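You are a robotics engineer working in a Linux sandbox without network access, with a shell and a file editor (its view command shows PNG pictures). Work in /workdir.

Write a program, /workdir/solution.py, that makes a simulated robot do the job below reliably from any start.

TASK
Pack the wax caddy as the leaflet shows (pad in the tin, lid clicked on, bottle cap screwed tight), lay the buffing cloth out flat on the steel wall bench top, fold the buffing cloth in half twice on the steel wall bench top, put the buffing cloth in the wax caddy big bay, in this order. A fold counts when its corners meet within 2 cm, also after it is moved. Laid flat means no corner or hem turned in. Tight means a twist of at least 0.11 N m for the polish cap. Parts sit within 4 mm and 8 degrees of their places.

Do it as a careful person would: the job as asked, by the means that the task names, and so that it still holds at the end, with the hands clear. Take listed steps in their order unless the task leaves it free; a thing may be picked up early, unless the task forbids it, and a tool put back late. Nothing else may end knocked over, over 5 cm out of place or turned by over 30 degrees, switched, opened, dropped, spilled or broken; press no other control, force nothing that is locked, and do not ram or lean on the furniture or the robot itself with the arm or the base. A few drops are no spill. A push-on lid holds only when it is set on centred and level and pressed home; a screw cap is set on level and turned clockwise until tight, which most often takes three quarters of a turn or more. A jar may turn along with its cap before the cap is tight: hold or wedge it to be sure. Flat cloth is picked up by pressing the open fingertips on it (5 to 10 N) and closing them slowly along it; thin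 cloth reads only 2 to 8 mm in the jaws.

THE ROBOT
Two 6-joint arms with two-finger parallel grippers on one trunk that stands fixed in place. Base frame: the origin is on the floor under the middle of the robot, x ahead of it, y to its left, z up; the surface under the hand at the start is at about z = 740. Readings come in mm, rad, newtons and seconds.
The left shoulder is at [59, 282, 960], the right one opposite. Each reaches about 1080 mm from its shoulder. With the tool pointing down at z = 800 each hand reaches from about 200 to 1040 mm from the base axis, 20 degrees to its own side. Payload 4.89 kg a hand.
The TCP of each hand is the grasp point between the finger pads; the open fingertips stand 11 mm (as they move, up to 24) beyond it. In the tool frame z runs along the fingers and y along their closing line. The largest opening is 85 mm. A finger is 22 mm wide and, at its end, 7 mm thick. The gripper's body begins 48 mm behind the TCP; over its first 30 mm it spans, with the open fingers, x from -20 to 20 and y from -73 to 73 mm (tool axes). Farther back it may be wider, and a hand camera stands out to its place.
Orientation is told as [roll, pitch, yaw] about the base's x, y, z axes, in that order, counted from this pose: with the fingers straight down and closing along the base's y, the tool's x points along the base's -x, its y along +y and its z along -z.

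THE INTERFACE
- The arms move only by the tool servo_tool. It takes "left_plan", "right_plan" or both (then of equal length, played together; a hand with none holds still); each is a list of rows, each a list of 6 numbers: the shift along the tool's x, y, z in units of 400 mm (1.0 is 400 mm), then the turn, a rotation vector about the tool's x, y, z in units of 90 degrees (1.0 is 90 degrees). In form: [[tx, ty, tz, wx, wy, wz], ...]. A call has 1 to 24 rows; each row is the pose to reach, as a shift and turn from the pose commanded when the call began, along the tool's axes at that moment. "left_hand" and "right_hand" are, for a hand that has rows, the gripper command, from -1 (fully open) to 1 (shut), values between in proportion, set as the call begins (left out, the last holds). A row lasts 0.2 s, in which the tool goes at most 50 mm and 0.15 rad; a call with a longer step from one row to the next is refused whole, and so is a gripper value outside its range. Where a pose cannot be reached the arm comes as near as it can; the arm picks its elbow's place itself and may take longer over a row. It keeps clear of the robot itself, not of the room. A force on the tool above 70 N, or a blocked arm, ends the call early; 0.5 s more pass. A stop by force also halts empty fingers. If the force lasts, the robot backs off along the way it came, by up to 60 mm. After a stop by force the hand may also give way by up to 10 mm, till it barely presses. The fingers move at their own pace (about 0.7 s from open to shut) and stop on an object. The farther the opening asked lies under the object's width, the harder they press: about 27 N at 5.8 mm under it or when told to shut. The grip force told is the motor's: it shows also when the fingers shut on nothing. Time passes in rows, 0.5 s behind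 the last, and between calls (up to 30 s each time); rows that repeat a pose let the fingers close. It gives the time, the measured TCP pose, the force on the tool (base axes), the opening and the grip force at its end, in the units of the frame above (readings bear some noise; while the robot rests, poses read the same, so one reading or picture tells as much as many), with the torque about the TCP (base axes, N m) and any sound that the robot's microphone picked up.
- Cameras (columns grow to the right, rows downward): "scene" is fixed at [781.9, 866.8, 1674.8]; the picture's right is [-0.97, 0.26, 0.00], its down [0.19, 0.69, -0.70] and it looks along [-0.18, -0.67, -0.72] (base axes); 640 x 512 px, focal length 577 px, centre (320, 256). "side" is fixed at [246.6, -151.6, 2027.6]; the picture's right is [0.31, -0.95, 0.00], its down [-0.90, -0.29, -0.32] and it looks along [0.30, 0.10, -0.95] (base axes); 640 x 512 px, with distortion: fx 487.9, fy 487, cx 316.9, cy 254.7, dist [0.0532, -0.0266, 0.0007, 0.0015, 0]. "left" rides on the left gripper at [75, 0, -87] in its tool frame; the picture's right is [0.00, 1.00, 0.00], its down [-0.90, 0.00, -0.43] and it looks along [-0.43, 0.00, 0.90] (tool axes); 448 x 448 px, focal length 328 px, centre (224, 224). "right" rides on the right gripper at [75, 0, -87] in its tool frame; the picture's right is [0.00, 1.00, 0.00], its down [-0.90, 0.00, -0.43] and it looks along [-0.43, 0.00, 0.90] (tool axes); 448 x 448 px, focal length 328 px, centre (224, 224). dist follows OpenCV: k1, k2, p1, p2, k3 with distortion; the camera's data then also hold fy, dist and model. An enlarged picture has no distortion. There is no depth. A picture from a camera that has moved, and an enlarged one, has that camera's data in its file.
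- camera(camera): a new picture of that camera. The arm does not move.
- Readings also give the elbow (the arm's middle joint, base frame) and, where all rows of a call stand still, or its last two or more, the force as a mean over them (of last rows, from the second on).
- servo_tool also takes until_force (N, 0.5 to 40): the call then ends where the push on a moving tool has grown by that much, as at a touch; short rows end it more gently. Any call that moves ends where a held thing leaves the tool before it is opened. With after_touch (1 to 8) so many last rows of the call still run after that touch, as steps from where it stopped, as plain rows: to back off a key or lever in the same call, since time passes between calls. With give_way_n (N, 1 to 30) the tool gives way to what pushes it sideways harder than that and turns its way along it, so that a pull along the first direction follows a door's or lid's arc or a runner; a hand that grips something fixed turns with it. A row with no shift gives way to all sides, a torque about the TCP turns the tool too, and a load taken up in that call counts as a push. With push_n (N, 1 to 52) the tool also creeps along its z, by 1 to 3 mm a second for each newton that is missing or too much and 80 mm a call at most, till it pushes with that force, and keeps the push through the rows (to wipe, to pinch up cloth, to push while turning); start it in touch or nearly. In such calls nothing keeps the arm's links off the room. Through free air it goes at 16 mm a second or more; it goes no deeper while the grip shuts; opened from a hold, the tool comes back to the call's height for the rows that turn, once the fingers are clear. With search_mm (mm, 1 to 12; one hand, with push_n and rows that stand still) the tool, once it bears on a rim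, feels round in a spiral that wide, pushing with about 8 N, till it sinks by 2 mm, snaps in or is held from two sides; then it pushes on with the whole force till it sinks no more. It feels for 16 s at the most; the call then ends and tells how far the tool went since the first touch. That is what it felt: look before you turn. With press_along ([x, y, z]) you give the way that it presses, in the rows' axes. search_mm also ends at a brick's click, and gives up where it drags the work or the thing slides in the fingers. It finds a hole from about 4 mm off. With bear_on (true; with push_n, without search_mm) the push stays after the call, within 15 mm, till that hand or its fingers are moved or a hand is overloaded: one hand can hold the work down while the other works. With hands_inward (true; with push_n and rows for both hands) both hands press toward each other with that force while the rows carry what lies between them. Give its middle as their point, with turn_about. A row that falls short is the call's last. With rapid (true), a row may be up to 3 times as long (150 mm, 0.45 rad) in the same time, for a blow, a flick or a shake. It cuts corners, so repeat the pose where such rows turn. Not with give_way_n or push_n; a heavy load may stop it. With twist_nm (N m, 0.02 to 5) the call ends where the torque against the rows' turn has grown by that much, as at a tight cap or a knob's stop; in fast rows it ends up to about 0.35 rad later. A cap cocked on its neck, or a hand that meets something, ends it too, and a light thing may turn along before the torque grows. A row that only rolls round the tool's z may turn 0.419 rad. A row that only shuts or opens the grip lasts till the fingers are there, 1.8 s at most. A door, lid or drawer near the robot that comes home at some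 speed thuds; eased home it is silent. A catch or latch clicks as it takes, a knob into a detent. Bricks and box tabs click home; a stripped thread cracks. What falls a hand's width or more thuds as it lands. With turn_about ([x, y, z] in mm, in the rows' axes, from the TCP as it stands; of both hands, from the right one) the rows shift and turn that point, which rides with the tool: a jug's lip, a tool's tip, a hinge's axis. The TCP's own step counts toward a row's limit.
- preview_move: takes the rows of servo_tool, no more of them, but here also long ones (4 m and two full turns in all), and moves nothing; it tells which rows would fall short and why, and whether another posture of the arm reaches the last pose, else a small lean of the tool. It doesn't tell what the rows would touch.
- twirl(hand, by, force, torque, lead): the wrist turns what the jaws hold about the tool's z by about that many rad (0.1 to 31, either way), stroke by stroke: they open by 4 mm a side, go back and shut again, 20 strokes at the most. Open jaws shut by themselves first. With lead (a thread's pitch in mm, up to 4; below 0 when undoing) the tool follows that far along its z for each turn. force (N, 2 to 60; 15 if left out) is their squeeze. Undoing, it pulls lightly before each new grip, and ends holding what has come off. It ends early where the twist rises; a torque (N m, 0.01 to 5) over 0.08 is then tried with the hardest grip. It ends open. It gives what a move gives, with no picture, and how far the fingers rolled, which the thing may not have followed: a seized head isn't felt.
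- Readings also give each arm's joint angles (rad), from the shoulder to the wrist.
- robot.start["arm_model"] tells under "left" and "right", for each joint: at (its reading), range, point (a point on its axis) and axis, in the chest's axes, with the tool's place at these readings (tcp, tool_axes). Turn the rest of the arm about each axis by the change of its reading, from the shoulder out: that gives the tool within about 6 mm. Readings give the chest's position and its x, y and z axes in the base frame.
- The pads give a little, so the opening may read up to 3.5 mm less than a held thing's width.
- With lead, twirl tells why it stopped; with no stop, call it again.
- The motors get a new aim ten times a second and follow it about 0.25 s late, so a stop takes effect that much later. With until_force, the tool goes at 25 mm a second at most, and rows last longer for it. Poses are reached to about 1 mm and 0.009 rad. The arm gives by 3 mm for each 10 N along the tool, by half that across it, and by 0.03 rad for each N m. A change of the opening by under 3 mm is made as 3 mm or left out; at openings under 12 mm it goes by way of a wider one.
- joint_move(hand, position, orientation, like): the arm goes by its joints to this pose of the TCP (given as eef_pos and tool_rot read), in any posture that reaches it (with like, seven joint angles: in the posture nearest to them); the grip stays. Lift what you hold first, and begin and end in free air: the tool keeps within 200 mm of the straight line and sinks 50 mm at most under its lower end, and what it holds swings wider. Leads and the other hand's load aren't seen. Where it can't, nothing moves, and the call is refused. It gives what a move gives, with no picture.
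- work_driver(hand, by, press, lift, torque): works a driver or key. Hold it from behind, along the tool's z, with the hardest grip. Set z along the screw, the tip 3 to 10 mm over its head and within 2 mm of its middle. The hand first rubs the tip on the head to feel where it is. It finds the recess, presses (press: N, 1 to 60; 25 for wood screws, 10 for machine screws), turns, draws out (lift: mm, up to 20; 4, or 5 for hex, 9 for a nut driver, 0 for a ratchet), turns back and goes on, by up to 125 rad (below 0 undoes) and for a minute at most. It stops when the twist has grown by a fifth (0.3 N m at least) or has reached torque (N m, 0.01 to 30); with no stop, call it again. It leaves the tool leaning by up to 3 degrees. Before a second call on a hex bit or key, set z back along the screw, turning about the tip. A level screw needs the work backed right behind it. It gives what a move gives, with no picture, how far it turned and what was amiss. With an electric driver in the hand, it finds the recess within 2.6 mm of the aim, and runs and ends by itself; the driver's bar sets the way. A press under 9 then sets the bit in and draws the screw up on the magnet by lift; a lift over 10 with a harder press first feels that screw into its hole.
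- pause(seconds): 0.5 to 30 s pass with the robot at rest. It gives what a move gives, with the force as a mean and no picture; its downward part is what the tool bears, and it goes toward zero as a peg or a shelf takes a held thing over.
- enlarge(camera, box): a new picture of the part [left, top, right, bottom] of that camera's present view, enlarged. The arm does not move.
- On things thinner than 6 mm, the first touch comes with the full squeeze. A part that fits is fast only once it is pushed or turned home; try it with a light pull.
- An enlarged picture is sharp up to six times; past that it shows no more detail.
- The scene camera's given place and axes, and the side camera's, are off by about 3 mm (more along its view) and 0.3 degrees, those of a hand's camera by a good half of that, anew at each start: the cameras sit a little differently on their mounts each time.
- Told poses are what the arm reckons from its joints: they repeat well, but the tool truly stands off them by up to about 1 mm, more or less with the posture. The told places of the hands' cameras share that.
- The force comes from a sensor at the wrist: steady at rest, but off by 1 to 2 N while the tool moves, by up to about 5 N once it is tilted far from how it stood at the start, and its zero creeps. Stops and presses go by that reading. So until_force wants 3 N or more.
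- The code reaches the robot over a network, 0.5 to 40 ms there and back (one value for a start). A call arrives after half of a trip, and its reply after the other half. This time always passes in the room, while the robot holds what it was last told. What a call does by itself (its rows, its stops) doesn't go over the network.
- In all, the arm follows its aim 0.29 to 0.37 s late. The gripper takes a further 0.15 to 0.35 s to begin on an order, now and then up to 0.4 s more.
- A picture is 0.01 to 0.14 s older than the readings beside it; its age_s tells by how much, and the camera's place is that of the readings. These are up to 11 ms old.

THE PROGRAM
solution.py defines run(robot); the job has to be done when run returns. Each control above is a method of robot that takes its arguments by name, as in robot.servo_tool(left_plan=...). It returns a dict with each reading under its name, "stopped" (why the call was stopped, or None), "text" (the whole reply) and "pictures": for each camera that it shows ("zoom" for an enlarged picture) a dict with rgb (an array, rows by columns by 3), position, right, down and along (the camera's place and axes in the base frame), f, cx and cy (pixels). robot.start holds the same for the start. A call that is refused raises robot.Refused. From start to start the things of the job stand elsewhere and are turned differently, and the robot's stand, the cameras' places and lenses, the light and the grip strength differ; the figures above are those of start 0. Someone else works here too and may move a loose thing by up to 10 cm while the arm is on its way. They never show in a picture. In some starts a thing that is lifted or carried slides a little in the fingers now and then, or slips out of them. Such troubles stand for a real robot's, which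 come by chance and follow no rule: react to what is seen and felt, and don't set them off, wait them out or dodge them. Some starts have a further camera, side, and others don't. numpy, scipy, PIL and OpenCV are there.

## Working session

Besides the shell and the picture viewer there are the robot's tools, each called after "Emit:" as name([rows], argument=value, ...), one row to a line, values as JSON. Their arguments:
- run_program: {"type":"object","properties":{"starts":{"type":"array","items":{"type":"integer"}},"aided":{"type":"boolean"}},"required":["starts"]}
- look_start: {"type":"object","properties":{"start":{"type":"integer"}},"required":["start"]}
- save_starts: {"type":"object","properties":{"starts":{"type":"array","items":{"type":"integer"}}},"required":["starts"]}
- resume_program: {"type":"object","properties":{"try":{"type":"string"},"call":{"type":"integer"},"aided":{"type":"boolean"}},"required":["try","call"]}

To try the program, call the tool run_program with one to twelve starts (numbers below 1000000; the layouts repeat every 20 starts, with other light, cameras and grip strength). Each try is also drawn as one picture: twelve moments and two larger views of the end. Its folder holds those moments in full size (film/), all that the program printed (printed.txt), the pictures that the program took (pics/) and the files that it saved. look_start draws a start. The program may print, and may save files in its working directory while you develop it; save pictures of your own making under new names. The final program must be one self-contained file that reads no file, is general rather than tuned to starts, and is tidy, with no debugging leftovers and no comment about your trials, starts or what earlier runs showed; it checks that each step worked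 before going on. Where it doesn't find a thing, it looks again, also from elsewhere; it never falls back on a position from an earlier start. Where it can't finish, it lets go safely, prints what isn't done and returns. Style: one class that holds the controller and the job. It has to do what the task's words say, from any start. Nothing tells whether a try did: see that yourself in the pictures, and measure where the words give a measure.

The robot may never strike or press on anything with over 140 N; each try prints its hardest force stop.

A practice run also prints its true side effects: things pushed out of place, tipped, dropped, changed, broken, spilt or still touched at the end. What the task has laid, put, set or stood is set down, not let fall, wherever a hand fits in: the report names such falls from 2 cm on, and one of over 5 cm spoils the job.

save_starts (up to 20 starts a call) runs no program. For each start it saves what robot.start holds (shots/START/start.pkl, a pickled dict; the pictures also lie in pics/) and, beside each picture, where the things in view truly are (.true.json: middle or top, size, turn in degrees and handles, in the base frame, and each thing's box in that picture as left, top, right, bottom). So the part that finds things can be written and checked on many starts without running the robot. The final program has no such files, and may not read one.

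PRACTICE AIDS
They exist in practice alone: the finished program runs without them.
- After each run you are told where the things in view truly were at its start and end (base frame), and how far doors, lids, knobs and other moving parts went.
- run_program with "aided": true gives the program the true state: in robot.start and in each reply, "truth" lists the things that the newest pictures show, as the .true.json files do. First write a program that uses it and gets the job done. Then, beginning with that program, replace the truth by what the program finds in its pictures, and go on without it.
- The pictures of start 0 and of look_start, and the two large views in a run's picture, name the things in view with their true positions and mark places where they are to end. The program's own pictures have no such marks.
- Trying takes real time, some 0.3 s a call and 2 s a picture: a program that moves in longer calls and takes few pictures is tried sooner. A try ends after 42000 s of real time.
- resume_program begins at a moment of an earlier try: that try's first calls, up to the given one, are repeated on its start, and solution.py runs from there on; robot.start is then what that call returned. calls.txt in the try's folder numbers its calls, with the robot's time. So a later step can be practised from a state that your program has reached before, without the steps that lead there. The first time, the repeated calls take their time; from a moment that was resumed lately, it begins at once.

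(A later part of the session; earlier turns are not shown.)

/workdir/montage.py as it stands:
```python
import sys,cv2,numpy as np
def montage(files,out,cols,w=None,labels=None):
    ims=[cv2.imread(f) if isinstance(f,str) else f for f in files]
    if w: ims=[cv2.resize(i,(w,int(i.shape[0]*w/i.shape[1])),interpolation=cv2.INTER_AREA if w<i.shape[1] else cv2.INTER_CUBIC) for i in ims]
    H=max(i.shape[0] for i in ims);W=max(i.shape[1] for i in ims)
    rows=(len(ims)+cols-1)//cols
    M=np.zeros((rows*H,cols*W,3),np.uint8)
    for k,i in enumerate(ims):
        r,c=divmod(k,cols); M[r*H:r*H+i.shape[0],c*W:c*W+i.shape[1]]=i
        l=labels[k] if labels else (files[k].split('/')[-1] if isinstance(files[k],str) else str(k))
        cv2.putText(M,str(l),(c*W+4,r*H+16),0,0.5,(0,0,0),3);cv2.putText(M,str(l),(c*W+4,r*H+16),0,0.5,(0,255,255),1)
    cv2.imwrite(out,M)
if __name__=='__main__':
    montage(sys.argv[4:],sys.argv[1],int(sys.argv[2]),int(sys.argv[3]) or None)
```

Emit:
run_program(starts=[176,177,178,179,180,181,182,183,184,185,186,187], aided=false)

```text
start 176: the program ran to its end; ended at 578 s after 367 calls; force stops 0; side effects: none; picture: runs/070_start176/film.png
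truly, at the start (base frame, mm): paste wax tin middle [390.0, 90.0, 759.0], turned -141.0 degrees; polish bottle middle [397.0, 353.0, 784.0], turned -170.0 degrees; detail brush middle [406.0, 175.0, 778.0], turned -149.0 degrees; applicator pad middle [581.0, 107.0, 748.0], turned -98.0 degrees; wax tin lid middle [497.0, 33.0, 752.0], turned 34.0 degrees; polish cap middle [483.0, 145.0, 748.0], turned -101.0 degrees; buffing cloth middle [722.0, 420.0, 756.0], its own corners [[801.0, 490.0, 741.0], [815.0, 385.0, 758.0], [606.0, 362.0, 741.0], [727.0, 507.0, 741.0]], 31% lying open; steel wall bench top top [580.0, 5.0, 740.0], turned -90.0 degrees; wax caddy big bay top [591.0, -330.0, 744.0], turned -90.0 degrees; wax caddy middle [630.0, -330.0, 755.0], turned -90.0 degrees; leaflet middle [805.0, 26.0, 873.0], turned -92.0 degrees
truly, at the end (base frame, mm): paste wax tin middle [740.0, -257.0, 763.0], turned 15.0 degrees; polish bottle middle [743.0, -337.0, 788.0], turned 158.0 degrees; detail brush middle [742.0, -402.0, 782.0], turned -148.0 degrees; applicator pad middle [740.0, -256.0, 786.0], turned 38.0 degrees; wax tin lid middle [740.0, -257.0, 786.0], turned 169.0 degrees; polish cap middle [743.0, -337.0, 831.0], turned -89.0 degrees; buffing cloth middle [605.0, -316.0, 751.0], its own corners [[550.0, -230.0, 747.0], [551.0, -230.0, 745.0], [548.0, -246.0, 750.0], [553.0, -229.0, 749.0]], 25% lying open; steel wall bench top top [580.0, 5.0, 740.0], turned -90.0 degrees; wax caddy big bay top [592.0, -327.0, 744.0], turned -90.0 degrees; wax caddy middle [631.0, -327.0, 755.0], turned -90.0 degrees; wing nut middle [510.0, 820.0, 750.0], turned -90.0 degrees
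The tin is packed.
The pad is packed.
The lid is packed.
The bottle is packed.
The cap is packed.
The brush is packed.
The cloth lies 30% open.
The cloth was shaken out by one corner.
The cloth lies 29% open.
The cloth was laid down from two holds 309 mm apart.
The cloth lies 42% open.
The cloth was laid down from two holds 205 mm apart.
The cloth lies 81% open.
The cloth lies 97% open.
The folded cloth measures 155 by 153 mm, staggered by 12 mm.
The job is done.

start 177: the program ran to its end; ended at 716 s after 477 calls; force stops 0; side effects: none; picture: runs/070_start177/film.png
truly, at the start (base frame, mm): paste wax tin middle [315.0, 226.0, 759.0], turned -13.0 degrees; polish bottle middle [381.0, 89.0, 784.0], turned -30.0 degrees; detail brush middle [553.0, -55.0, 778.0], turned 151.0 degrees; applicator pad middle [484.0, 33.0, 748.0], turned 39.0 degrees; wax tin lid middle [482.0, 160.0, 752.0], turned 117.0 degrees; polish cap middle [477.0, 272.0, 748.0], turned -117.0 degrees; buffing cloth middle [750.0, 304.0, 754.0], its own corners [[784.0, 355.0, 741.0], [851.0, 304.0, 755.0], [657.0, 223.0, 741.0], [699.0, 379.0, 741.0]], 31% lying open; steel wall bench top top [580.0, -45.0, 740.0], turned -90.0 degrees; wax caddy big bay top [591.0, -380.0, 744.0], turned -90.0 degrees; wax caddy middle [630.0, -380.0, 755.0], turned -90.0 degrees
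truly, at the end (base frame, mm): paste wax tin middle [743.0, -311.0, 763.0], turned 123.0 degrees; polish bottle middle [744.0, -389.0, 788.0], turned -29.0 degrees; detail brush middle [743.0, -454.0, 782.0], turned 149.0 degrees; applicator pad middle [745.0, -310.0, 786.0], turned -170.0 degrees; wax tin lid middle [743.0, -311.0, 786.0], turned -107.0 degrees; polish cap middle [744.0, -389.0, 831.0], turned -63.0 degrees; buffing cloth middle [588.0, -377.0, 750.0], its own corners [[518.0, -306.0, 751.0], [519.0, -317.0, 754.0], [515.0, -308.0, 745.0], [514.0, -309.0, 746.0]], 25% lying open; steel wall bench top top [580.0, -45.0, 740.0], turned -90.0 degrees; wax caddy big bay top [593.0, -379.0, 744.0], turned -90.0 degrees; wax caddy middle [632.0, -379.0, 755.0], turned -90.0 degrees
The tin is packed.
The pad is packed.
The lid is packed.
The bottle is packed.
The cap is packed.
The brush is packed.
The cloth lies 30% open.
The cloth was shaken out by one corner.
The cloth lies 33% open.
The cloth was laid down from two holds 359 mm apart.
The cloth lies 58% open.
The cloth was laid down from two holds 136 mm apart.
The cloth lies 44% open.
The cloth was laid down from two holds 209 mm apart.
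The cloth lies 72% open.
The cloth was laid down from two holds 219 mm apart.
The cloth lies 85% open.
The cloth lies 97% open.
The cloth lies 97% open.
The cloth lies 96% open.
The cloth lies 100% open.
The folded cloth measures 153 by 153 mm, staggered by 12 mm.
The job is done.

start 178: the program ran to its end; ended at 820 s after 514 calls; force stops 0; side effects: none; picture: runs/070_start178/film.png
truly, at the start (base frame, mm): paste wax tin middle [320.0, 237.0, 759.0], turned 85.0 degrees; polish bottle middle [487.0, 449.0, 784.0], turned -90.0 degrees; detail brush middle [359.0, 311.0, 778.0], turned 103.0 degrees; applicator pad middle [695.0, 40.0, 748.0], turned -94.0 degrees; wax tin lid middle [352.0, -2.0, 752.0], turned -88.0 degrees; polish cap middle [461.0, -25.0, 748.0], turned 28.0 degrees; buffing cloth middle [647.0, 357.0, 755.0], its own corners [[679.0, 415.0, 741.0], [747.0, 368.0, 759.0], [571.0, 273.0, 741.0], [628.0, 433.0, 748.0]], 31% lying open; steel wall bench top top [580.0, 5.0, 740.0], turned -90.0 degrees; wax caddy big bay top [591.0, -330.0, 744.0], turned -90.0 degrees; wax caddy middle [630.0, -330.0, 755.0], turned -90.0 degrees; leaflet middle [860.0, 94.0, 873.0], turned -86.0 degrees
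truly, at the end (base frame, mm): paste wax tin middle [745.0, -266.0, 763.0], turned -141.0 degrees; polish bottle middle [743.0, -344.0, 788.0], turned -158.0 degrees; detail brush middle [742.0, -407.0, 782.0], turned 102.0 degrees; applicator pad middle [745.0, -267.0, 786.0], turned -20.0 degrees; wax tin lid middle [745.0, -266.0, 786.0], turned 48.0 degrees; polish cap middle [743.0, -344.0, 831.0], turned 118.0 degrees; buffing cloth middle [590.0, -329.0, 750.0], its own corners [[527.0, -253.0, 750.0], [525.0, -254.0, 752.0], [522.0, -261.0, 752.0], [526.0, -252.0, 745.0]], 24% lying open; steel wall bench top top [580.0, 5.0, 740.0], turned -90.0 degrees; wax caddy big bay top [594.0, -331.0, 744.0], turned -90.0 degrees; wax caddy middle [633.0, -332.0, 755.0], turned -90.0 degrees
The tin is packed.
The pad is packed.
The lid is packed.
The bottle is packed.
The cap is packed.
The brush is packed.
The cloth lies 30% open.
The cloth was shaken out by one corner.
The cloth lies 25% open.
The cloth was shaken out by one corner.
The cloth lies 29% open.
The cloth was shaken out by one corner.
The cloth lies 26% open.
The cloth was laid down from two holds 298 mm apart.
The cloth lies 37% open.
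The cloth lies 37% open.
The cloth was laid down from two holds 207 mm apart.
The cloth lies 60% open.
The cloth was laid down from two holds 292 mm apart.
The cloth lies 62% open.
The cloth was laid down from two holds 205 mm apart.
The cloth lies 86% open.
The cloth lies 95% open.
The cloth lies 97% open.
The folded cloth measures 153 by 156 mm, staggered by 15 mm.
The job is done.

start 179: the program ran to its end; ended at 589 s after 374 calls; force stops 0; side effects: none; picture: runs/070_start179/film.png
truly, at the start (base frame, mm): paste wax tin middle [516.0, 154.0, 759.0], turned 170.0 degrees; polish bottle middle [335.0, 163.0, 784.0], turned 176.0 degrees; detail brush middle [423.0, 234.0, 778.0], turned 117.0 degrees; applicator pad middle [672.0, 44.0, 748.0], turned -36.0 degrees; wax tin lid middle [581.0, -56.0, 752.0], turned 124.0 degrees; polish cap middle [535.0, 450.0, 748.0], turned -15.0 degrees; buffing cloth middle [708.0, 355.0, 755.0], its own corners [[755.0, 401.0, 741.0], [800.0, 330.0, 763.0], [601.0, 277.0, 741.0], [707.0, 441.0, 741.0]], 31% lying open; steel wall bench top top [580.0, -45.0, 740.0], turned -90.0 degrees; wax caddy big bay top [591.0, -380.0, 744.0], turned -90.0 degrees; leaflet middle [838.0, 11.0, 873.0], turned -95.0 degrees; wax caddy middle [630.0, -380.0, 755.0], turned -90.0 degrees
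truly, at the end (base frame, mm): paste wax tin middle [745.0, -311.0, 763.0], turned -56.0 degrees; polish bottle middle [744.0, -388.0, 788.0], turned 154.0 degrees; detail brush middle [743.0, -453.0, 782.0], turned 117.0 degrees; applicator pad middle [747.0, -310.0, 786.0], turned 56.0 degrees; wax tin lid middle [745.0, -311.0, 786.0], turned -101.0 degrees; polish cap middle [744.0, -388.0, 831.0], turned 20.0 degrees; buffing cloth middle [597.0, -369.0, 749.0], its own corners [[537.0, -288.0, 750.0], [538.0, -290.0, 745.0], [533.0, -297.0, 750.0], [541.0, -287.0, 751.0]], 25% lying open; steel wall bench top top [580.0, -45.0, 740.0], turned -90.0 degrees; wax caddy big bay top [594.0, -377.0, 744.0], turned -90.0 degrees; wing nut middle [510.0, 770.0, 750.0], turned -90.0 degrees; wax caddy middle [633.0, -377.0, 755.0], turned -90.0 degrees; tall head nut middle [510.0, 830.0, 754.0], turned -90.0 degrees; air cleaner lid middle [590.0, 800.0, 746.0], turned -90.0 degrees
The tin is packed.
The pad is packed.
The lid is packed.
The bottle is packed.
The cap is packed.
The brush is packed.
The cloth lies 31% open.
The cloth was shaken out by one corner.
The cloth lies 31% open.
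The cloth was laid down from two holds 278 mm apart.
The cloth lies 80% open.
The cloth was laid down from two holds 205 mm apart.
The cloth lies 89% open.
The cloth lies 97% open.
The folded cloth measures 153 by 153 mm, staggered by 16 mm.
The job is done.

start 180: the program ran to its end; ended at 666 s after 427 calls; force stops 0; side effects: none; picture: runs/070_start180/film.png
truly, at the start (base frame, mm): paste wax tin middle [597.0, 390.0, 759.0], turned 129.0 degrees; polish bottle middle [530.0, 265.0, 784.0], turned 117.0 degrees; detail brush middle [672.0, 163.0, 778.0], turned -102.0 degrees; applicator pad middle [622.0, -25.0, 748.0], turned 128.0 degrees; wax tin lid middle [555.0, 167.0, 752.0], turned 110.0 degrees; polish cap middle [729.0, 4.0, 748.0], turned -41.0 degrees; buffing cloth middle [817.0, 313.0, 755.0], its own corners [[843.0, 354.0, 741.0], [905.0, 299.0, 758.0], [734.0, 218.0, 742.0], [780.0, 389.0, 741.0]], 30% lying open; steel wall bench top top [680.0, -45.0, 740.0], turned -90.0 degrees; wax caddy big bay top [691.0, -380.0, 744.0], turned -90.0 degrees; wax caddy middle [730.0, -380.0, 755.0], turned -90.0 degrees; leaflet middle [936.0, -19.0, 873.0], turned -93.0 degrees
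truly, at the end (base frame, mm): paste wax tin middle [839.0, -316.0, 763.0], turned -79.0 degrees; polish bottle middle [838.0, -394.0, 788.0], turned 97.0 degrees; detail brush middle [840.0, -458.0, 782.0], turned -101.0 degrees; applicator pad middle [840.0, -316.0, 786.0], turned -94.0 degrees; wax tin lid middle [839.0, -316.0, 786.0], turned -174.0 degrees; polish cap middle [838.0, -394.0, 831.0], turned -9.0 degrees; buffing cloth middle [692.0, -378.0, 749.0], its own corners [[625.0, -304.0, 748.0], [624.0, -306.0, 745.0], [625.0, -310.0, 750.0], [629.0, -301.0, 748.0]], 26% lying open; steel wall bench top top [680.0, -45.0, 740.0], turned -90.0 degrees; wax caddy big bay top [690.0, -382.0, 744.0], turned -90.0 degrees; wing nut middle [610.0, 770.0, 750.0], turned -90.0 degrees
The tin is packed.
The pad is packed.
The lid is packed.
The bottle is packed.
The cap is packed.
The brush is packed.
The cloth lies 30% open.
The cloth was shaken out by one corner.
The cloth lies 31% open.
The cloth was laid down from two holds 252 mm apart.
The cloth lies 69% open.
The cloth was laid down from two holds 205 mm apart.
The cloth lies 86% open.
The cloth lies 91% open.
The cloth lies 97% open.
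The folded cloth measures 152 by 153 mm, staggered by 15 mm.
The job is done.

start 181: the program ran to its end; ended at 706 s after 421 calls; force stops 0; side effects: none; picture: runs/070_start181/film.png
truly, at the start (base frame, mm): paste wax tin middle [470.0, 152.0, 759.0], turned 173.0 degrees; polish bottle middle [583.0, 319.0, 784.0], turned 53.0 degrees; detail brush middle [505.0, 300.0, 778.0], turned 169.0 degrees; applicator pad middle [590.0, 191.0, 748.0], turned -29.0 degrees; wax tin lid middle [423.0, 361.0, 752.0], turned -121.0 degrees; polish cap middle [430.0, 280.0, 748.0], turned -138.0 degrees; buffing cloth middle [786.0, 321.0, 756.0], its own corners [[857.0, 378.0, 741.0], [867.0, 270.0, 757.0], [672.0, 303.0, 741.0], [789.0, 418.0, 741.0]], 31% lying open; steel wall bench top top [630.0, -45.0, 740.0], turned -90.0 degrees; wax caddy big bay top [641.0, -380.0, 744.0], turned -90.0 degrees; wax caddy middle [680.0, -380.0, 755.0], turned -90.0 degrees; leaflet middle [900.0, -16.0, 873.0], turned -89.0 degrees
truly, at the end (base frame, mm): paste wax tin middle [788.0, -318.0, 763.0], turned -38.0 degrees; polish bottle middle [787.0, -394.0, 788.0], turned 59.0 degrees; detail brush middle [786.0, -459.0, 782.0], turned 169.0 degrees; applicator pad middle [787.0, -320.0, 786.0], turned 120.0 degrees; wax tin lid middle [788.0, -318.0, 786.0], turned 14.0 degrees; polish cap middle [787.0, -394.0, 831.0], turned -135.0 degrees; buffing cloth middle [634.0, -387.0, 751.0], its own corners [[566.0, -314.0, 747.0], [567.0, -319.0, 745.0], [567.0, -317.0, 750.0], [569.0, -311.0, 748.0]], 24% lying open; steel wall bench top top [630.0, -45.0, 740.0], turned -90.0 degrees; wax caddy big bay top [637.0, -383.0, 744.0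], turned -91.0 degrees; wing nut middle [560.0, 770.0, 750.0], turned -90.0 degrees; wax caddy middle [676.0, -383.0, 755.0], turned -91.0 degrees; tall head nut middle [560.0, 830.0, 754.0], turned -90.0 degrees
The tin is packed.
The pad is packed.
The lid is packed.
The bottle is packed.
The cap is packed.
The brush is packed.
The cloth lies 30% open.
The cloth was shaken out by one corner.
The cloth lies 35% open.
The cloth was laid down from two holds 306 mm apart.
The cloth lies 76% open.
The cloth was laid down from two holds 204 mm apart.
The cloth lies 90% open.
The cloth lies 96% open.
The cloth lies 98% open.
The folded cloth measures 155 by 151 mm, staggered by 13 mm.
The job is done.

start 182: the program ran to its end; ended at 750 s after 467 calls; force stops 0; side effects: none; picture: runs/070_start182/film.png
truly, at the start (base frame, mm): paste wax tin middle [665.0, 128.0, 759.0], turned -11.0 degrees; polish bottle middle [497.0, 400.0, 784.0], turned 56.0 degrees; detail brush middle [474.0, 272.0, 778.0], turned 120.0 degrees; applicator pad middle [567.0, -28.0, 748.0], turned 129.0 degrees; wax tin lid middle [533.0, 161.0, 752.0], turned -38.0 degrees; polish cap middle [607.0, 279.0, 748.0], turned -63.0 degrees; buffing cloth middle [801.0, 382.0, 755.0], its own corners [[849.0, 439.0, 741.0], [905.0, 378.0, 760.0], [717.0, 321.0, 742.0], [752.0, 449.0, 741.0]], 30% lying open; steel wall bench top top [680.0, 5.0, 740.0], turned -90.0 degrees; wax caddy big bay top [691.0, -330.0, 744.0], turned -90.0 degrees; wax caddy middle [730.0, -330.0, 755.0], turned -90.0 degrees
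truly, at the end (base frame, mm): paste wax tin middle [838.0, -257.0, 763.0], turned 138.0 degrees; polish bottle middle [842.0, -334.0, 788.0], turned 42.0 degrees; detail brush middle [840.0, -400.0, 782.0], turned 121.0 degrees; applicator pad middle [838.0, -258.0, 786.0], turned -82.0 degrees; wax tin lid middle [838.0, -257.0, 786.0], turned 99.0 degrees; polish cap middle [842.0, -334.0, 831.0], turned 174.0 degrees; buffing cloth middle [692.0, -318.0, 750.0], its own corners [[625.0, -242.0, 746.0], [627.0, -243.0, 745.0], [620.0, -257.0, 750.0], [626.0, -240.0, 750.0]], 24% lying open; steel wall bench top top [680.0, 5.0, 740.0], turned -90.0 degrees; wax caddy big bay top [691.0, -326.0, 744.0], turned -90.0 degrees
The tin is packed.
The pad is packed.
The lid is packed.
The bottle is packed.
The cap is packed.
The brush is packed.
The cloth lies 30% open.
The cloth was shaken out by one corner.
The cloth lies 33% open.
The cloth was laid down from two holds 308 mm apart.
The cloth lies 70% open.
The cloth was laid down from two holds 205 mm apart.
The cloth lies 87% open.
The cloth lies 99% open.
The folded cloth measures 155 by 156 mm, staggered by 16 mm.
The job is done.

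start 183: the program ran to its end; ended at 800 s after 484 calls; force stops 0; side effects: none; picture: runs/070_start183/film.png
truly, at the start (base frame, mm): paste wax tin middle [344.0, -13.0, 759.0], turned -151.0 degrees; polish bottle middle [374.0, 242.0, 784.0], turned -1.0 degrees; detail brush middle [645.0, 124.0, 778.0], turned -98.0 degrees; applicator pad middle [719.0, 142.0, 748.0], turned -101.0 degrees; wax tin lid middle [513.0, -6.0, 752.0], turned -98.0 degrees; polish cap middle [614.0, 341.0, 748.0], turned 8.0 degrees; buffing cloth middle [750.0, 306.0, 755.0], its own corners [[789.0, 347.0, 741.0], [849.0, 297.0, 753.0], [647.0, 235.0, 741.0], [713.0, 392.0, 741.0]], 32% lying open; steel wall bench top top [630.0, -45.0, 740.0], turned -90.0 degrees; wax caddy big bay top [641.0, -380.0, 744.0], turned -90.0 degrees; wax caddy middle [680.0, -380.0, 755.0], turned -90.0 degrees; leaflet middle [908.0, 39.0, 873.0], turned -86.0 degrees
truly, at the end (base frame, mm): paste wax tin middle [780.0, -320.0, 763.0], turned 93.0 degrees; polish bottle middle [777.0, -398.0, 788.0], turned -21.0 degrees; detail brush middle [777.0, -462.0, 782.0], turned -98.0 degrees; applicator pad middle [778.0, -322.0, 786.0], turned 48.0 degrees; wax tin lid middle [780.0, -320.0, 786.0], turned 37.0 degrees; polish cap middle [777.0, -398.0, 831.0], turned 46.0 degrees; buffing cloth middle [626.0, -383.0, 750.0], its own corners [[561.0, -309.0, 746.0], [561.0, -312.0, 745.0], [554.0, -316.0, 750.0], [557.0, -309.0, 748.0]], 25% lying open; steel wall bench top top [630.0, -45.0, 740.0], turned -90.0 degrees; wax caddy big bay top [629.0, -386.0, 744.0], turned -91.0 degrees; wing nut middle [560.0, 770.0, 750.0], turned -90.0 degrees;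 wax caddy middle [668.0, -386.0, 755.0], turned -91.0 degrees; tall head nut middle [560.0, 830.0, 754.0], turned -90.0 degrees
The tin is packed.
The pad is packed.
The lid is packed.
The bottle is packed.
The cap is packed.
The brush is packed.
The cloth lies 31% open.
The cloth was shaken out by one corner.
The cloth lies 32% open.
The cloth was laid down from two holds 296 mm apart.
The cloth lies 58% open.
The cloth was laid down from two holds 206 mm apart.
The cloth lies 89% open.
The cloth lies 92% open.
The cloth lies 94% open.
The cloth lies 98% open.
The cloth lies 100% open.
The folded cloth measures 153 by 158 mm, staggered by 14 mm.
The job is done.

start 184: the program ran to its end; ended at 654 s after 410 calls; force stops 0; side effects: none; picture: runs/070_start184/film.png
truly, at the start (base frame, mm): paste wax tin middle [478.0, 35.0, 759.0], turned 59.0 degrees; polish bottle middle [514.0, 334.0, 784.0], turned -104.0 degrees; detail brush middle [409.0, 270.0, 778.0], turned 115.0 degrees; applicator pad middle [410.0, 118.0, 748.0], turned 113.0 degrees; wax tin lid middle [658.0, 84.0, 752.0], turned -117.0 degrees; polish cap middle [560.0, 126.0, 748.0], turned -124.0 degrees; buffing cloth middle [687.0, 382.0, 754.0], its own corners [[722.0, 429.0, 741.0], [790.0, 377.0, 753.0], [604.0, 307.0, 741.0], [634.0, 451.0, 741.0]], 33% lying open; steel wall bench top top [580.0, 5.0, 740.0], turned -90.0 degrees; wax caddy big bay top [591.0, -330.0, 744.0], turned -90.0 degrees; wax caddy middle [630.0, -330.0, 755.0], turned -90.0 degrees; leaflet middle [857.0, 51.0, 873.0], turned -92.0 degrees
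truly, at the end (base frame, mm): paste wax tin middle [750.0, -256.0, 763.0], turned -168.0 degrees; polish bottle middle [746.0, -335.0, 788.0], turned -123.0 degrees; detail brush middle [745.0, -400.0, 782.0], turned 116.0 degrees; applicator pad middle [751.0, -255.0, 786.0], turned -100.0 degrees; wax tin lid middle [750.0, -256.0, 786.0], turned 12.0 degrees; polish cap middle [746.0, -335.0, 831.0], turned -91.0 degrees; buffing cloth middle [593.0, -322.0, 750.0], its own corners [[525.0, -245.0, 745.0], [527.0, -259.0, 754.0], [529.0, -245.0, 749.0], [525.0, -247.0, 748.0]], 25% lying open; steel wall bench top top [580.0, 5.0, 740.0], turned -90.0 degrees; wax caddy big bay top [598.0, -322.0, 744.0], turned -91.0 degrees; wax caddy middle [637.0, -323.0, 755.0], turned -91.0 degrees; wing nut middle [510.0, 820.0, 750.0], turned -90.0 degrees
The tin is packed.
The pad is packed.
The lid is packed.
The bottle is packed.
The cap is packed.
The brush is packed.
The cloth lies 32% open.
The cloth was shaken out by one corner.
The cloth lies 32% open.
The cloth was laid down from two holds 305 mm apart.
The cloth lies 73% open.
The cloth was laid down from two holds 205 mm apart.
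The cloth lies 91% open.
The cloth lies 95% open.
The cloth lies 96% open.
The cloth lies 98% open.
The folded cloth measures 155 by 153 mm, staggered by 6 mm.
The job is done.

start 185: the program ran to its end; ended at 609 s after 373 calls; force stops 0; side effects: none; picture: runs/070_start185/film.png
truly, at the start (base frame, mm): paste wax tin middle [663.0, 386.0, 759.0], turned -168.0 degrees; polish bottle middle [537.0, 373.0, 784.0], turned -19.0 degrees; detail brush middle [593.0, 313.0, 778.0], turned -116.0 degrees; applicator pad middle [796.0, -22.0, 748.0], turned -65.0 degrees; wax tin lid middle [595.0, 28.0, 752.0], turned -163.0 degrees; polish cap middle [459.0, 127.0, 748.0], turned 60.0 degrees; buffing cloth middle [824.0, 311.0, 757.0], its own corners [[868.0, 378.0, 741.0], [912.0, 295.0, 753.0], [723.0, 238.0, 742.0], [807.0, 396.0, 741.0]], 31% lying open; steel wall bench top top [680.0, -45.0, 740.0], turned -90.0 degrees; wax caddy big bay top [691.0, -380.0, 744.0], turned -90.0 degrees; wax caddy middle [730.0, -380.0, 755.0], turned -90.0 degrees; leaflet middle [953.0, 13.0, 873.0], turned -92.0 degrees
truly, at the end (base frame, mm): paste wax tin middle [839.0, -313.0, 763.0], turned -33.0 degrees; polish bottle middle [839.0, -389.0, 788.0], turned -60.0 degrees; detail brush middle [840.0, -455.0, 782.0], turned -115.0 degrees; applicator pad middle [839.0, -313.0, 786.0], turned 72.0 degrees; wax tin lid middle [839.0, -313.0, 786.0], turned -28.0 degrees; polish cap middle [839.0, -389.0, 831.0], turned 75.0 degrees; buffing cloth middle [688.0, -375.0, 750.0], its own corners [[615.0, -302.0, 747.0], [616.0, -305.0, 745.0], [619.0, -310.0, 750.0], [621.0, -302.0, 749.0]], 25% lying open; steel wall bench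 top top [680.0, -45.0, 740.0], turned -90.0 degrees; wax caddy big bay top [691.0, -380.0, 744.0], turned -90.0 degrees; wing nut middle [610.0, 770.0, 750.0], turned -90.0 degrees
The tin is packed.
The pad is packed.
The lid is packed.
The bottle is packed.
The cap is packed.
The brush is packed.
The cloth lies 31% open.
The cloth was shaken out by one corner.
The cloth lies 41% open.
The cloth was laid down from two holds 205 mm apart.
The cloth lies 84% open.
The cloth lies 101% open.
The folded cloth measures 155 by 154 mm, staggered by 9 mm.
The job is done.

start 186: the program ran to its end; ended at 578 s after 375 calls; force stops 0; side effects: none; picture: runs/070_start186/film.png
truly, at the start (base frame, mm): paste wax tin middle [650.0, -6.0, 759.0], turned -145.0 degrees; polish bottle middle [304.0, 206.0, 784.0], turned -78.0 degrees; detail brush middle [589.0, 395.0, 778.0], turned 1.0 degrees; applicator pad middle [488.0, 105.0, 748.0], turned -40.0 degrees; wax tin lid middle [442.0, 279.0, 752.0], turned -15.0 degrees; polish cap middle [374.0, 361.0, 748.0], turned -137.0 degrees; buffing cloth middle [724.0, 301.0, 754.0], its own corners [[763.0, 344.0, 741.0], [825.0, 285.0, 763.0], [630.0, 220.0, 742.0], [684.0, 373.0, 741.0]], 31% lying open; steel wall bench top top [580.0, -45.0, 740.0], turned -90.0 degrees; wax caddy big bay top [591.0, -380.0, 744.0], turned -90.0 degrees; wax caddy middle [630.0, -380.0, 755.0], turned -90.0 degrees; leaflet middle [871.0, -34.0, 873.0], turned -91.0 degrees
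truly, at the end (base frame, mm): paste wax tin middle [743.0, -311.0, 763.0], turned -10.0 degrees; polish bottle middle [743.0, -391.0, 788.0], turned -101.0 degrees; detail brush middle [742.0, -455.0, 782.0], turned 3.0 degrees; applicator pad middle [745.0, -310.0, 786.0], turned 97.0 degrees; wax tin lid middle [743.0, -311.0, 786.0], turned 124.0 degrees; polish cap middle [743.0, -391.0, 831.0], turned -102.0 degrees; buffing cloth middle [592.0, -377.0, 749.0], its own corners [[528.0, -301.0, 750.0], [528.0, -303.0, 745.0], [523.0, -306.0, 750.0], [527.0, -300.0, 752.0]], 25% lying open; steel wall bench top top [580.0, -45.0, 740.0], turned -90.0 degrees; wax caddy big bay top [592.0, -380.0, 744.0], turned -90.0 degrees; wing nut middle [510.0, 770.0, 750.0], turned -90.0 degrees; wax caddy middle [631.0, -380.0, 755.0], turned -90.0 degrees; tall head nut middle [510.0, 830.0, 754.0], turned -90.0 degrees; air cleaner lid middle [590.0, 800.0, 746.0], turned -90.0 degrees
The tin is packed.
The pad is packed.
The lid is packed.
The bottle is packed.
The cap is packed.
The brush is packed.
The cloth lies 30% open.
The cloth was shaken out by one corner.
The cloth lies 31% open.
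The cloth was laid down from two holds 305 mm apart.
The cloth lies 63% open.
The cloth was laid down from two holds 205 mm apart.
The cloth lies 94% open.
The cloth lies 99% open.
The folded cloth measures 155 by 155 mm, staggered by 8 mm.
The job is done.

start 187: the program ran to its end; ended at 2101 s after 1389 calls; force stops 0; side effects: none; picture: runs/070_start187/film.png
truly, at the start (base frame, mm): paste wax tin middle [640.0, -124.0, 759.0], turned -176.0 degrees; polish bottle middle [434.0, 161.0, 784.0], turned 38.0 degrees; detail brush middle [603.0, 236.0, 778.0], turned -127.0 degrees; applicator pad middle [781.0, 42.0, 748.0], turned -166.0 degrees; wax tin lid middle [576.0, 116.0, 752.0], turned 156.0 degrees; polish cap middle [687.0, 273.0, 748.0], turned 59.0 degrees; buffing cloth middle [803.0, 330.0, 756.0], its own corners [[896.0, 383.0, 741.0], [886.0, 275.0, 755.0], [696.0, 309.0, 742.0], [802.0, 412.0, 741.0]], 31% lying open; steel wall bench top top [730.0, -95.0, 740.0], turned -90.0 degrees; wax caddy big bay top [741.0, -430.0, 744.0], turned -90.0 degrees; wax caddy middle [780.0, -430.0, 755.0], turned -90.0 degrees
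truly, at the end (base frame, mm): paste wax tin middle [887.0, -366.0, 763.0], turned -35.0 degrees; polish bottle middle [885.0, -446.0, 788.0], turned 13.0 degrees; detail brush middle [885.0, -510.0, 782.0], turned -124.0 degrees; applicator pad middle [888.0, -366.0, 786.0], turned -36.0 degrees; wax tin lid middle [887.0, -366.0, 786.0], turned -101.0 degrees; polish cap middle [885.0, -446.0, 831.0], turned 92.0 degrees; buffing cloth middle [690.0, -96.0, 755.0], its own corners [[677.0, -1.0, 747.0], [672.0, -20.0, 741.0], [627.0, -61.0, 744.0], [650.0, -28.0, 757.0]], 20% lying open; steel wall bench top top [730.0, -95.0, 740.0], turned -90.0 degrees; wax caddy big bay top [736.0, -435.0, 744.0], turned -90.0 degrees
ttle is packed.
The cap is packed.
The brush is packed.
The cloth lies 29% open.
The cloth was shaken out by one corner.
The cloth lies 36% open.
The cloth lies 34% open.
The cloth was laid down from two holds 349 mm apart.
The cloth lies 44% open.
The cloth was laid down from two holds 215 mm apart.
The cloth lies 78% open.
The cloth lies 95% open.
The cloth lies 95% open.
The cloth lies 88% open.
The cloth lies 94% open.
The cloth lies 94% open.
The cloth lies 92% open.
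The cloth lies 97% open.
The folded cloth measures 152 by 160 mm, staggered by 16 mm.
The folds did not come out right; the cloth is laid flat again.
The cloth lies 35% open.
The cloth was laid down from two holds 293 mm apart.
The cloth lies 60% open.
The cloth was laid down from two holds 227 mm apart.
The cloth lies 43% open.
The cloth was laid down from two holds 186 mm apart.
The cloth lies 67% open.
The cloth was laid down from two holds 215 mm apart.
The cloth lies 72% open.
The cloth was laid down from two holds 177 mm apart.
The cloth lies 63% open.
The cloth was laid down from two holds 141 mm apart.
The cloth lies 56% open.
The cloth was laid down from two holds 158 mm apart.
The cloth lies 64% open.
The cloth was laid down from two holds 145 mm apart.
The cloth lies 52% open.
The cloth was laid down from two holds 159 mm apart.
The cloth lies 54% open.
The cloth was laid down from two holds 147 mm apart.
The cloth lies 53% open.
The cloth was laid down from two holds 161 mm apart.
The cloth lies 50% open.
The cloth was shaken out by one corner.
The cloth lies 34% open.
The cloth was laid down from two holds 306 mm apart.
The cloth lies 48% open.
The cloth lies 50% open.
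The cloth was laid down from two holds 197 mm apart.
The cloth lies 66% open.
The cloth was laid down from two holds 204 mm apart.
The cloth lies 70% open.
The cloth was laid down from two holds 205 mm apart.
The cloth lies 72% open.
The cloth lies 92% open.
The cloth lies 91% open.
The cloth lies 92% open.
The cloth lies 92% open.
The cloth lies 92% open.
The cloth was laid down from two holds 205 mm apart.
The cloth lies 90% open.
The cloth lies 96% open.
The cloth lies 97% open.
The folded cloth measures 162 by 153 mm, staggered by 22 mm.
The folds did not come out right; the cloth is laid flat again.
The cloth lies 25% open.
The cloth lies 25% open.
The cloth was shaken out by one corner.
Stopped, as the cloth could not be laid flat. Not done: lay the cloth flat and fold it twice; put the cloth in the bay.
```

```bash
cd /workdir && cat > /tmp/r070.py <<'E'
import numpy as np
C={176:[[550,-230,747],[551,-230,745],[548,-246,750],[553,-229,749]],
177:[[518,-306,751],[519,-317,754],[515,-308,745],[514,-309,746]],
178:[[527,-253,750],[525,-254,752],[522,-261,752],[526,-252,745]],
179:[[537,-288,750],[538,-290,745],[533,-297,750],[541,-287,751]],
180:[[625,-304,748],[624,-306,745],[625,-310,750],[629,-301,748]],
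181:[[566,-314,747],[567,-319,745],[567,-317,750],[569,-311,748]],
182:[[625,-242,746],[627,-243,745],[620,-257,750],[626,-240,750]],
183:[[561,-309,746],[561,-312,745],[554,-316,750],[557,-309,748]],
184:[[525,-245,745],[527,-259,754],[529,-245,749],[525,-247,748]],
185:[[615,-302,747],[616,-305,745],[619,-310,750],[621,-302,749]],
186:[[528,-301,750],[528,-303,745],[523,-306,750],[527,-300,752]]}
for k,c in C.items():
    c=np.array(c,float); print(k,'3D %.1f'%np.linalg.norm(c-c[:,None],axis=2).max(),'2D %.1f'%np.linalg.norm((c-c[:,None])[...,:2],axis=2).max(),np.ptp(c,axis=0))
E
python3 /tmp/r070.py; ls runs/070_start187 runs/070_start187/pics | head -30; ls runs/070_start187/pics | wc -l; head -20 runs/070_start187/calls.txt
```

```text
176 3D 17.7 2D 17.7 [ 5. 17.  5.]
177 3D 13.3 2D 11.0 [ 5. 11.  9.]
178 3D 12.1 2D 9.8 [5. 9. 7.]
179 3D 12.8 2D 12.8 [ 8. 10.  6.]
180 3D 10.0 2D 9.8 [5. 9. 5.]
181 3D 8.8 2D 8.2 [3. 8. 5.]
182 3D 18.0 2D 18.0 [ 7. 17.  5.]
183 3D 10.7 2D 9.9 [7. 7. 5.]
184 3D 16.8 2D 14.1 [ 4. 14.  9.]
185 3D 9.4 2D 8.9 [6. 8. 5.]
186 3D 7.7 2D 7.2 [5. 6. 7.]
runs/070_start187:
calls.txt
film
film.png
pics
printed.txt
solution.py

runs/070_start187/pics:
000_left.json
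000_left.png
000_right.json
000_right.png
000_scene.json
000_scene.png
000_side.json
000_side.png
003_left.json
003_left.png
004_right.json
004_right.png
007_left.json
007_left.png
008_right.json
008_right.png
010_left.json
010_left.png
011_right.json
011_right.png
013_left.json
612
1 1.9 s servo_tool
2 3.6 s servo_tool
3 3.6 s camera
4 3.7 s camera
5 5.2 s servo_tool
6 5.2 s camera
7 5.2 s camera
8 6.7 s servo_tool
9 6.7 s camera
10 6.8 s camera
11 8.2 s servo_tool
12 8.2 s camera
13 8.3 s camera
14 10.7 s servo_tool
15 10.7 s camera
16 10.7 s camera
17 13.1 s servo_tool
18 13.2 s camera
19 13.2 s camera
20 19.9 s servo_tool
```

View /workdir/runs/070_start187/film.png

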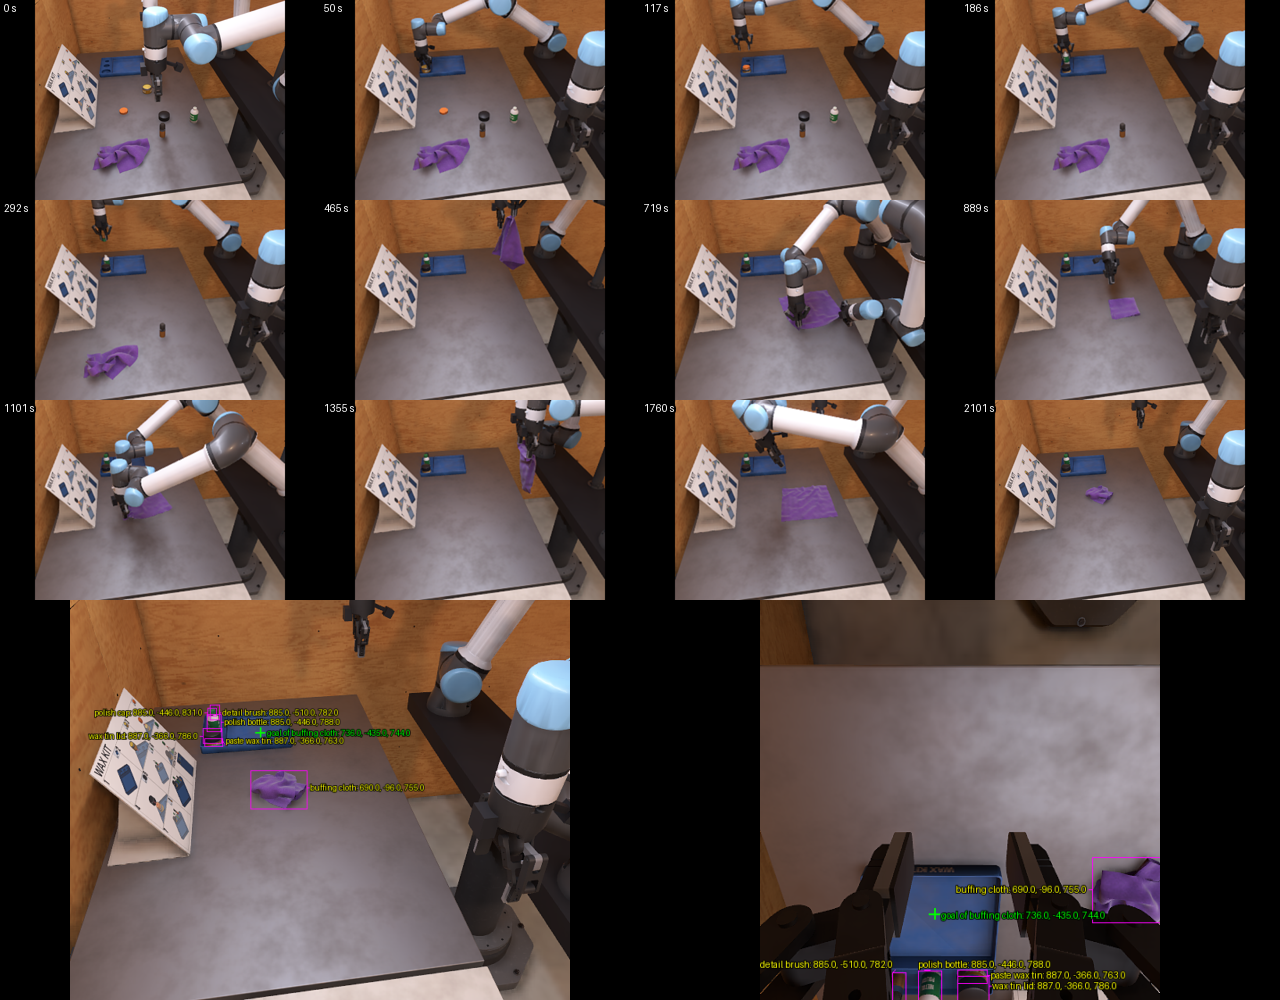

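```bash
cd /workdir && cat /tmp/fo4.py; grep -n "" runs/070_start187/calls.txt | awk '$2>870 && $2<900' | head -40; ls runs/070_start187/pics | grep png | tr '\n' ' ' | cut -c1-4000
```

```text
import sys; sys.path.insert(0,'/tmp')
from fo import *
tiles=[]
runs=[(sys.argv[1],x) for x in sys.argv[2:]]
for r,st in runs:
    Z=sorted(glob.glob(f'runs/{r}_start{st}/pics/*zoom.png'))[-10:]
    row=[]
    for f,z,way in ((Z[5],744,0),(Z[6],744,0),(Z[8],748,1),(Z[9],748,1)):
        p=load(f); s.find_heap([p]); c=s.trace([p],aim(p),140)[0]; s.cloth=c; sk=s.skew()
        sq,t=s.squared(); mx=s.turned(sq,-way*QUARTER); near=mx[np.linalg.norm(mx-mx[(mx@DIAGONALS[0]).argmax()],axis=1)<40].max(0)
        pts=s.turned(s.grid(near-45,near+15,0.3),sk+way*QUARTER)
        im=np.nan_to_num(s.sample(p,pts,z)); m=s.tint(im,'purple')>.9; med=np.median(im[m],0); im=np.clip((im-med)*2.2+(150,70,170),0,255).astype(np.uint8).transpose(1,0,2)[::-1,:,::-1].copy()
        for k in range(-40,20,10):
            c=int((45+k)/.3); cv2.line(im,(c,0),(c,6),(0,0,255),1); c=int((15-k)/.3); cv2.line(im,(0,c),(6,c),(0,0,255),1)
        cv2.putText(im,str(st),(10,25),0,.6,(0,0,255),2); row.append(im[:200,:200])
    tiles.append(np.vstack(row))
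cv2.imwrite('m1.png',np.hstack(tiles))
573:573 870.6 s pause
574:574 870.6 s enlarge
575:575 873.5 s servo_tool
576:576 874.5 s pause
577:577 874.5 s enlarge
578:578 876.6 s servo_tool
579:579 877.6 s pause
580:580 877.6 s enlarge
581:581 879.3 s servo_tool
582:582 880.3 s pause
583:583 880.3 s enlarge
584:584 881.8 s servo_tool
585:585 883.1 s servo_tool
586:586 885.8 s servo_tool
587:587 888.9 s servo_tool
588:588 891.4 s servo_tool
589:589 893.2 s servo_tool
590:590 894.2 s pause
591:591 894.2 s enlarge
592:592 896.6 s servo_tool
593:593 897.7 s servo_tool
594:594 898.7 s pause
595:595 898.7 s enlarge
000_left.png 000_right.png 000_scene.png 000_side.png 003_left.png 004_right.png 007_left.png 008_right.png 010_left.png 011_right.png 013_left.png 014_right.png 017_left.png 018_right.png 020_left.png 021_right.png 025_zoom.png 030_zoom.png 035_zoom.png 037_zoom.png 045_zoom.png 056_zoom.png 061_zoom.png 063_zoom.png 077_zoom.png 079_zoom.png 087_zoom.png 096_zoom.png 099_zoom.png 1000_zoom.png 1002_zoom.png 1004_zoom.png 1006_zoom.png 1008_zoom.png 101_zoom.png 1027_zoom.png 1029_zoom.png 1031_zoom.png 1033_zoom.png 1035_zoom.png 1048_zoom.png 1050_zoom.png 1052_zoom.png 1054_zoom.png 1056_zoom.png 1075_zoom.png 1077_zoom.png 1079_zoom.png 1081_zoom.png 1083_zoom.png 1103_zoom.png 1105_zoom.png 1107_zoom.png 1109_zoom.png 1111_zoom.png 1130_zoom.png 1132_zoom.png 1134_zoom.png 1136_zoom.png 1138_zoom.png 113_zoom.png 1146_zoom.png 1148_zoom.png 1150_zoom.png 1152_zoom.png 1154_zoom.png 1179_zoom.png 1181_zoom.png 1183_zoom.png 1185_zoom.png 1187_zoom.png 1211_zoom.png 1213_zoom.png 1215_zoom.png 1218_zoom.png 121_zoom.png 1220_zoom.png 1244_zoom.png 1246_zoom.png 1248_zoom.png 1250_zoom.png 1252_zoom.png 1276_zoom.png 1278_zoom.png 1280_zoom.png 1282_zoom.png 1284_zoom.png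 1304_zoom.png 1306_zoom.png 1308_zoom.png 1310_zoom.png 1312_zoom.png 131_zoom.png 1320_zoom.png 1322_zoom.png 1324_zoom.png 1326_zoom.png 1328_zoom.png 1336_zoom.png 1338_zoom.png 133_zoom.png 1340_zoom.png 1342_zoom.png 1344_zoom.png 1347_zoom.png 1351_zoom.png 1365_zoom.png 1377_zoom.png 1380_zoom.png 1383_zoom.png 1386_zoom.png 1394_zoom.png 1398_zoom.png 1401_zoom.png 1403_zoom.png 1405_zoom.png 1407_zoom.png 1409_zoom.png 1419_zoom.png 141_zoom.png 1421_zoom.png 1423_zoom.png 1425_zoom.png 1427_zoom.png 1438_zoom.png 1440_zoom.png 1442_zoom.png 1444_zoom.png 1446_zoom.png 149_zoom.png 153_left.png 154_right.png 156_left.png 157_right.png 159_left.png 160_right.png 162_left.png 163_right.png 165_left.png 166_right.png 168_left.png 169_right.png 183_left.png 184_right.png 186_left.png 187_right.png 189_left.png 190_right.png 192_left.png 193_right.png 195_left.png 196_right.png 199_left.png 200_right.png 204_zoom.png 206_zoom.png 208_left.png 210_left.png 213_left.png 216_zoom.png 218_zoom.png 230_zoom.png 232_zoom.png 242_zoom.png 254_zoom.png 267_zoom.png 290_zoom.png 292_zoom.png 304_zoom.png 306_zoom.png 314_zoom.png 321_zoom.png 324_zoom.png 326_zoom.png 329_zoom.png 331_zoom.png 333_zoom.png 348_zoom.png 350_zoom.png 352_zoom.png 354_zoom.png 356_zoom.png 369_zoom.png 371_zoom.png 373_zoom.png 375_zoom.png 377_zoom.png 398_zoom.png 400_zoom.png 402_zoom.png 404_zoom.png 406_zoom.png 426_zoom.png 428_zoom.png 430_zoom.png 432_zoom.png 434_zoom.png 443_zoom.png 445_zoom.png 447_zoom.png 449_zoom.png 451_zoom.png 453_zoom.png 455_zoom.png 457_zoom.png 459_zoom.png 461_zoom.png 488_zoom.png 491_zoom.png 493_zoom.png 495_zoom.png 497_zoom.png 524_zoom.png 526_zoom.png 528_zoom.png 530_zoom.png 532_zoom.png 534_zoom.png 536_zoom.png 538_zoom.png 540_zoom.png 542_zoom.png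 569_zoom.png 572_zoom.png 574_zoom.png 576_zoom.png 578_zoom.png 586_zoom.png 588_zoom.png 590_zoom.png 592_zoom.png 594_zoom.png 597_zoom.png 601_zoom.png 615_zoom.png 627_zoom.png 630_zoom.png 633_zoom.png 636_zoom.png 645_zoom.png 649_zoom.png 652_zoom.png 654_zoom.png 656_zoom.png 658_zoom.png 660_zoom.png 674_zoom.png 676_zoom.png 678_zoom.png 680_zoom.png 682_zoom.png 702_zoom.png 704_zoom.png 706_zoom.png 708_zoom.png 710_zoom.png 729_zoom.png 731_zoom.png 733_zoom.png 735_zoom.png 737_zoom.png 757_zoom.png 759_zoom.png 761_zoom.png 763_zoom.png 765_zoom.png 785_zoom.png 787_zoom.png 789_zoom.png 791_zoom.png 793_zoom.png 813_zoom.png 815_zoom.png 817_zoom.png 819_zoom.png 821_zoom.png 840_zoom.png 842_zoom.png 844_zoom.png 846_zoom.png 848_zoom.png 868_zoom.png 870_zoom.png 872_zoom.png 874_zoom.png 876_zoom.png 895_zoom.png 897_zoom.png 900_zoom.png 902_zoom.png 904_zoom.png 923_zoom.png 925_zoom.png 927_zoom.png 929_zoom.png 931_zoom.png 951_zoom.png 953_zoom.png 955_zoom.png
```

```bash
cd /workdir && P=runs/070_start187/pics; python3 montage.py m1.png 4 380 $P/542_zoom.png $P/569_zoom.png $P/572_zoom.png $P/597_zoom.png $P/601_zoom.png $P/1344_zoom.png $P/1365_zoom.png $P/1398_zoom.png; grep -n enlarge runs/070_start187/calls.txt | awk -F'[: ]' '$1>500 && $1<600' | tr '\n' ';'
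```

```text
518:518 797.6 s enlarge;520:520 799.0 s enlarge;522:522 800.6 s enlarge;524:524 802.1 s enlarge;526:526 803.5 s enlarge;534:534 815.2 s enlarge;536:536 816.7 s enlarge;538:538 818.4 s enlarge;540:540 819.9 s enlarge;542:542 821.4 s enlarge;545:545 824.3 s enlarge;549:549 828.7 s enlarge;562:562 852.5 s enlarge;574:574 870.6 s enlarge;577:577 874.5 s enlarge;580:580 877.6 s enlarge;583:583 880.3 s enlarge;591:591 894.2 s enlarge;595:595 898.7 s enlarge;598:598 903.5 s enlarge;
```

View /workdir/m1.png

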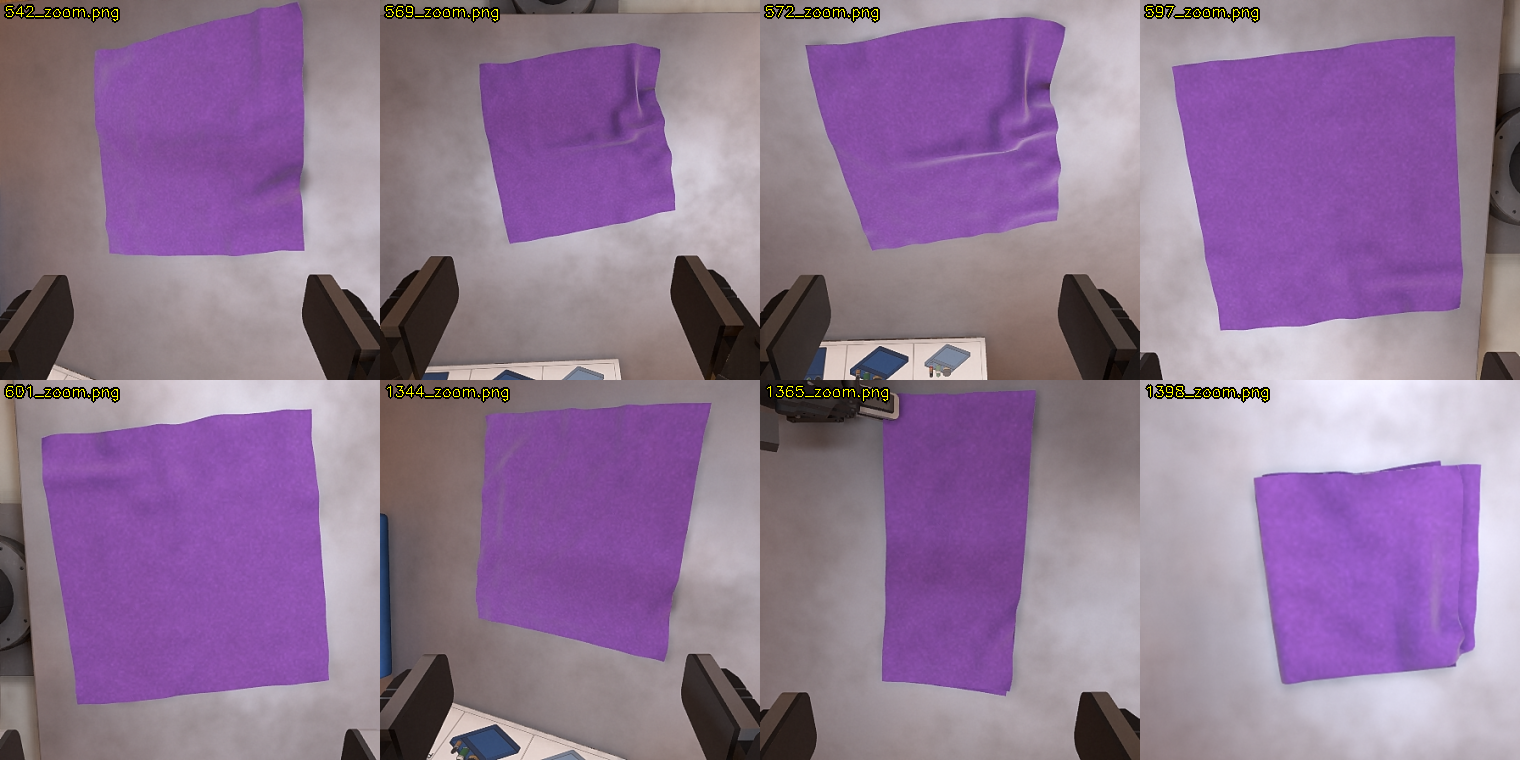

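```bash
cd /workdir && P=runs/070_start187/pics; python3 montage.py m1.png 5 320 $P/615_zoom.png $P/627_zoom.png $P/636_zoom.png $P/645_zoom.png $P/649_zoom.png $P/1377_zoom.png $P/1380_zoom.png $P/1386_zoom.png $P/1394_zoom.png $P/1398_zoom.png
```

```text
(no output)
```

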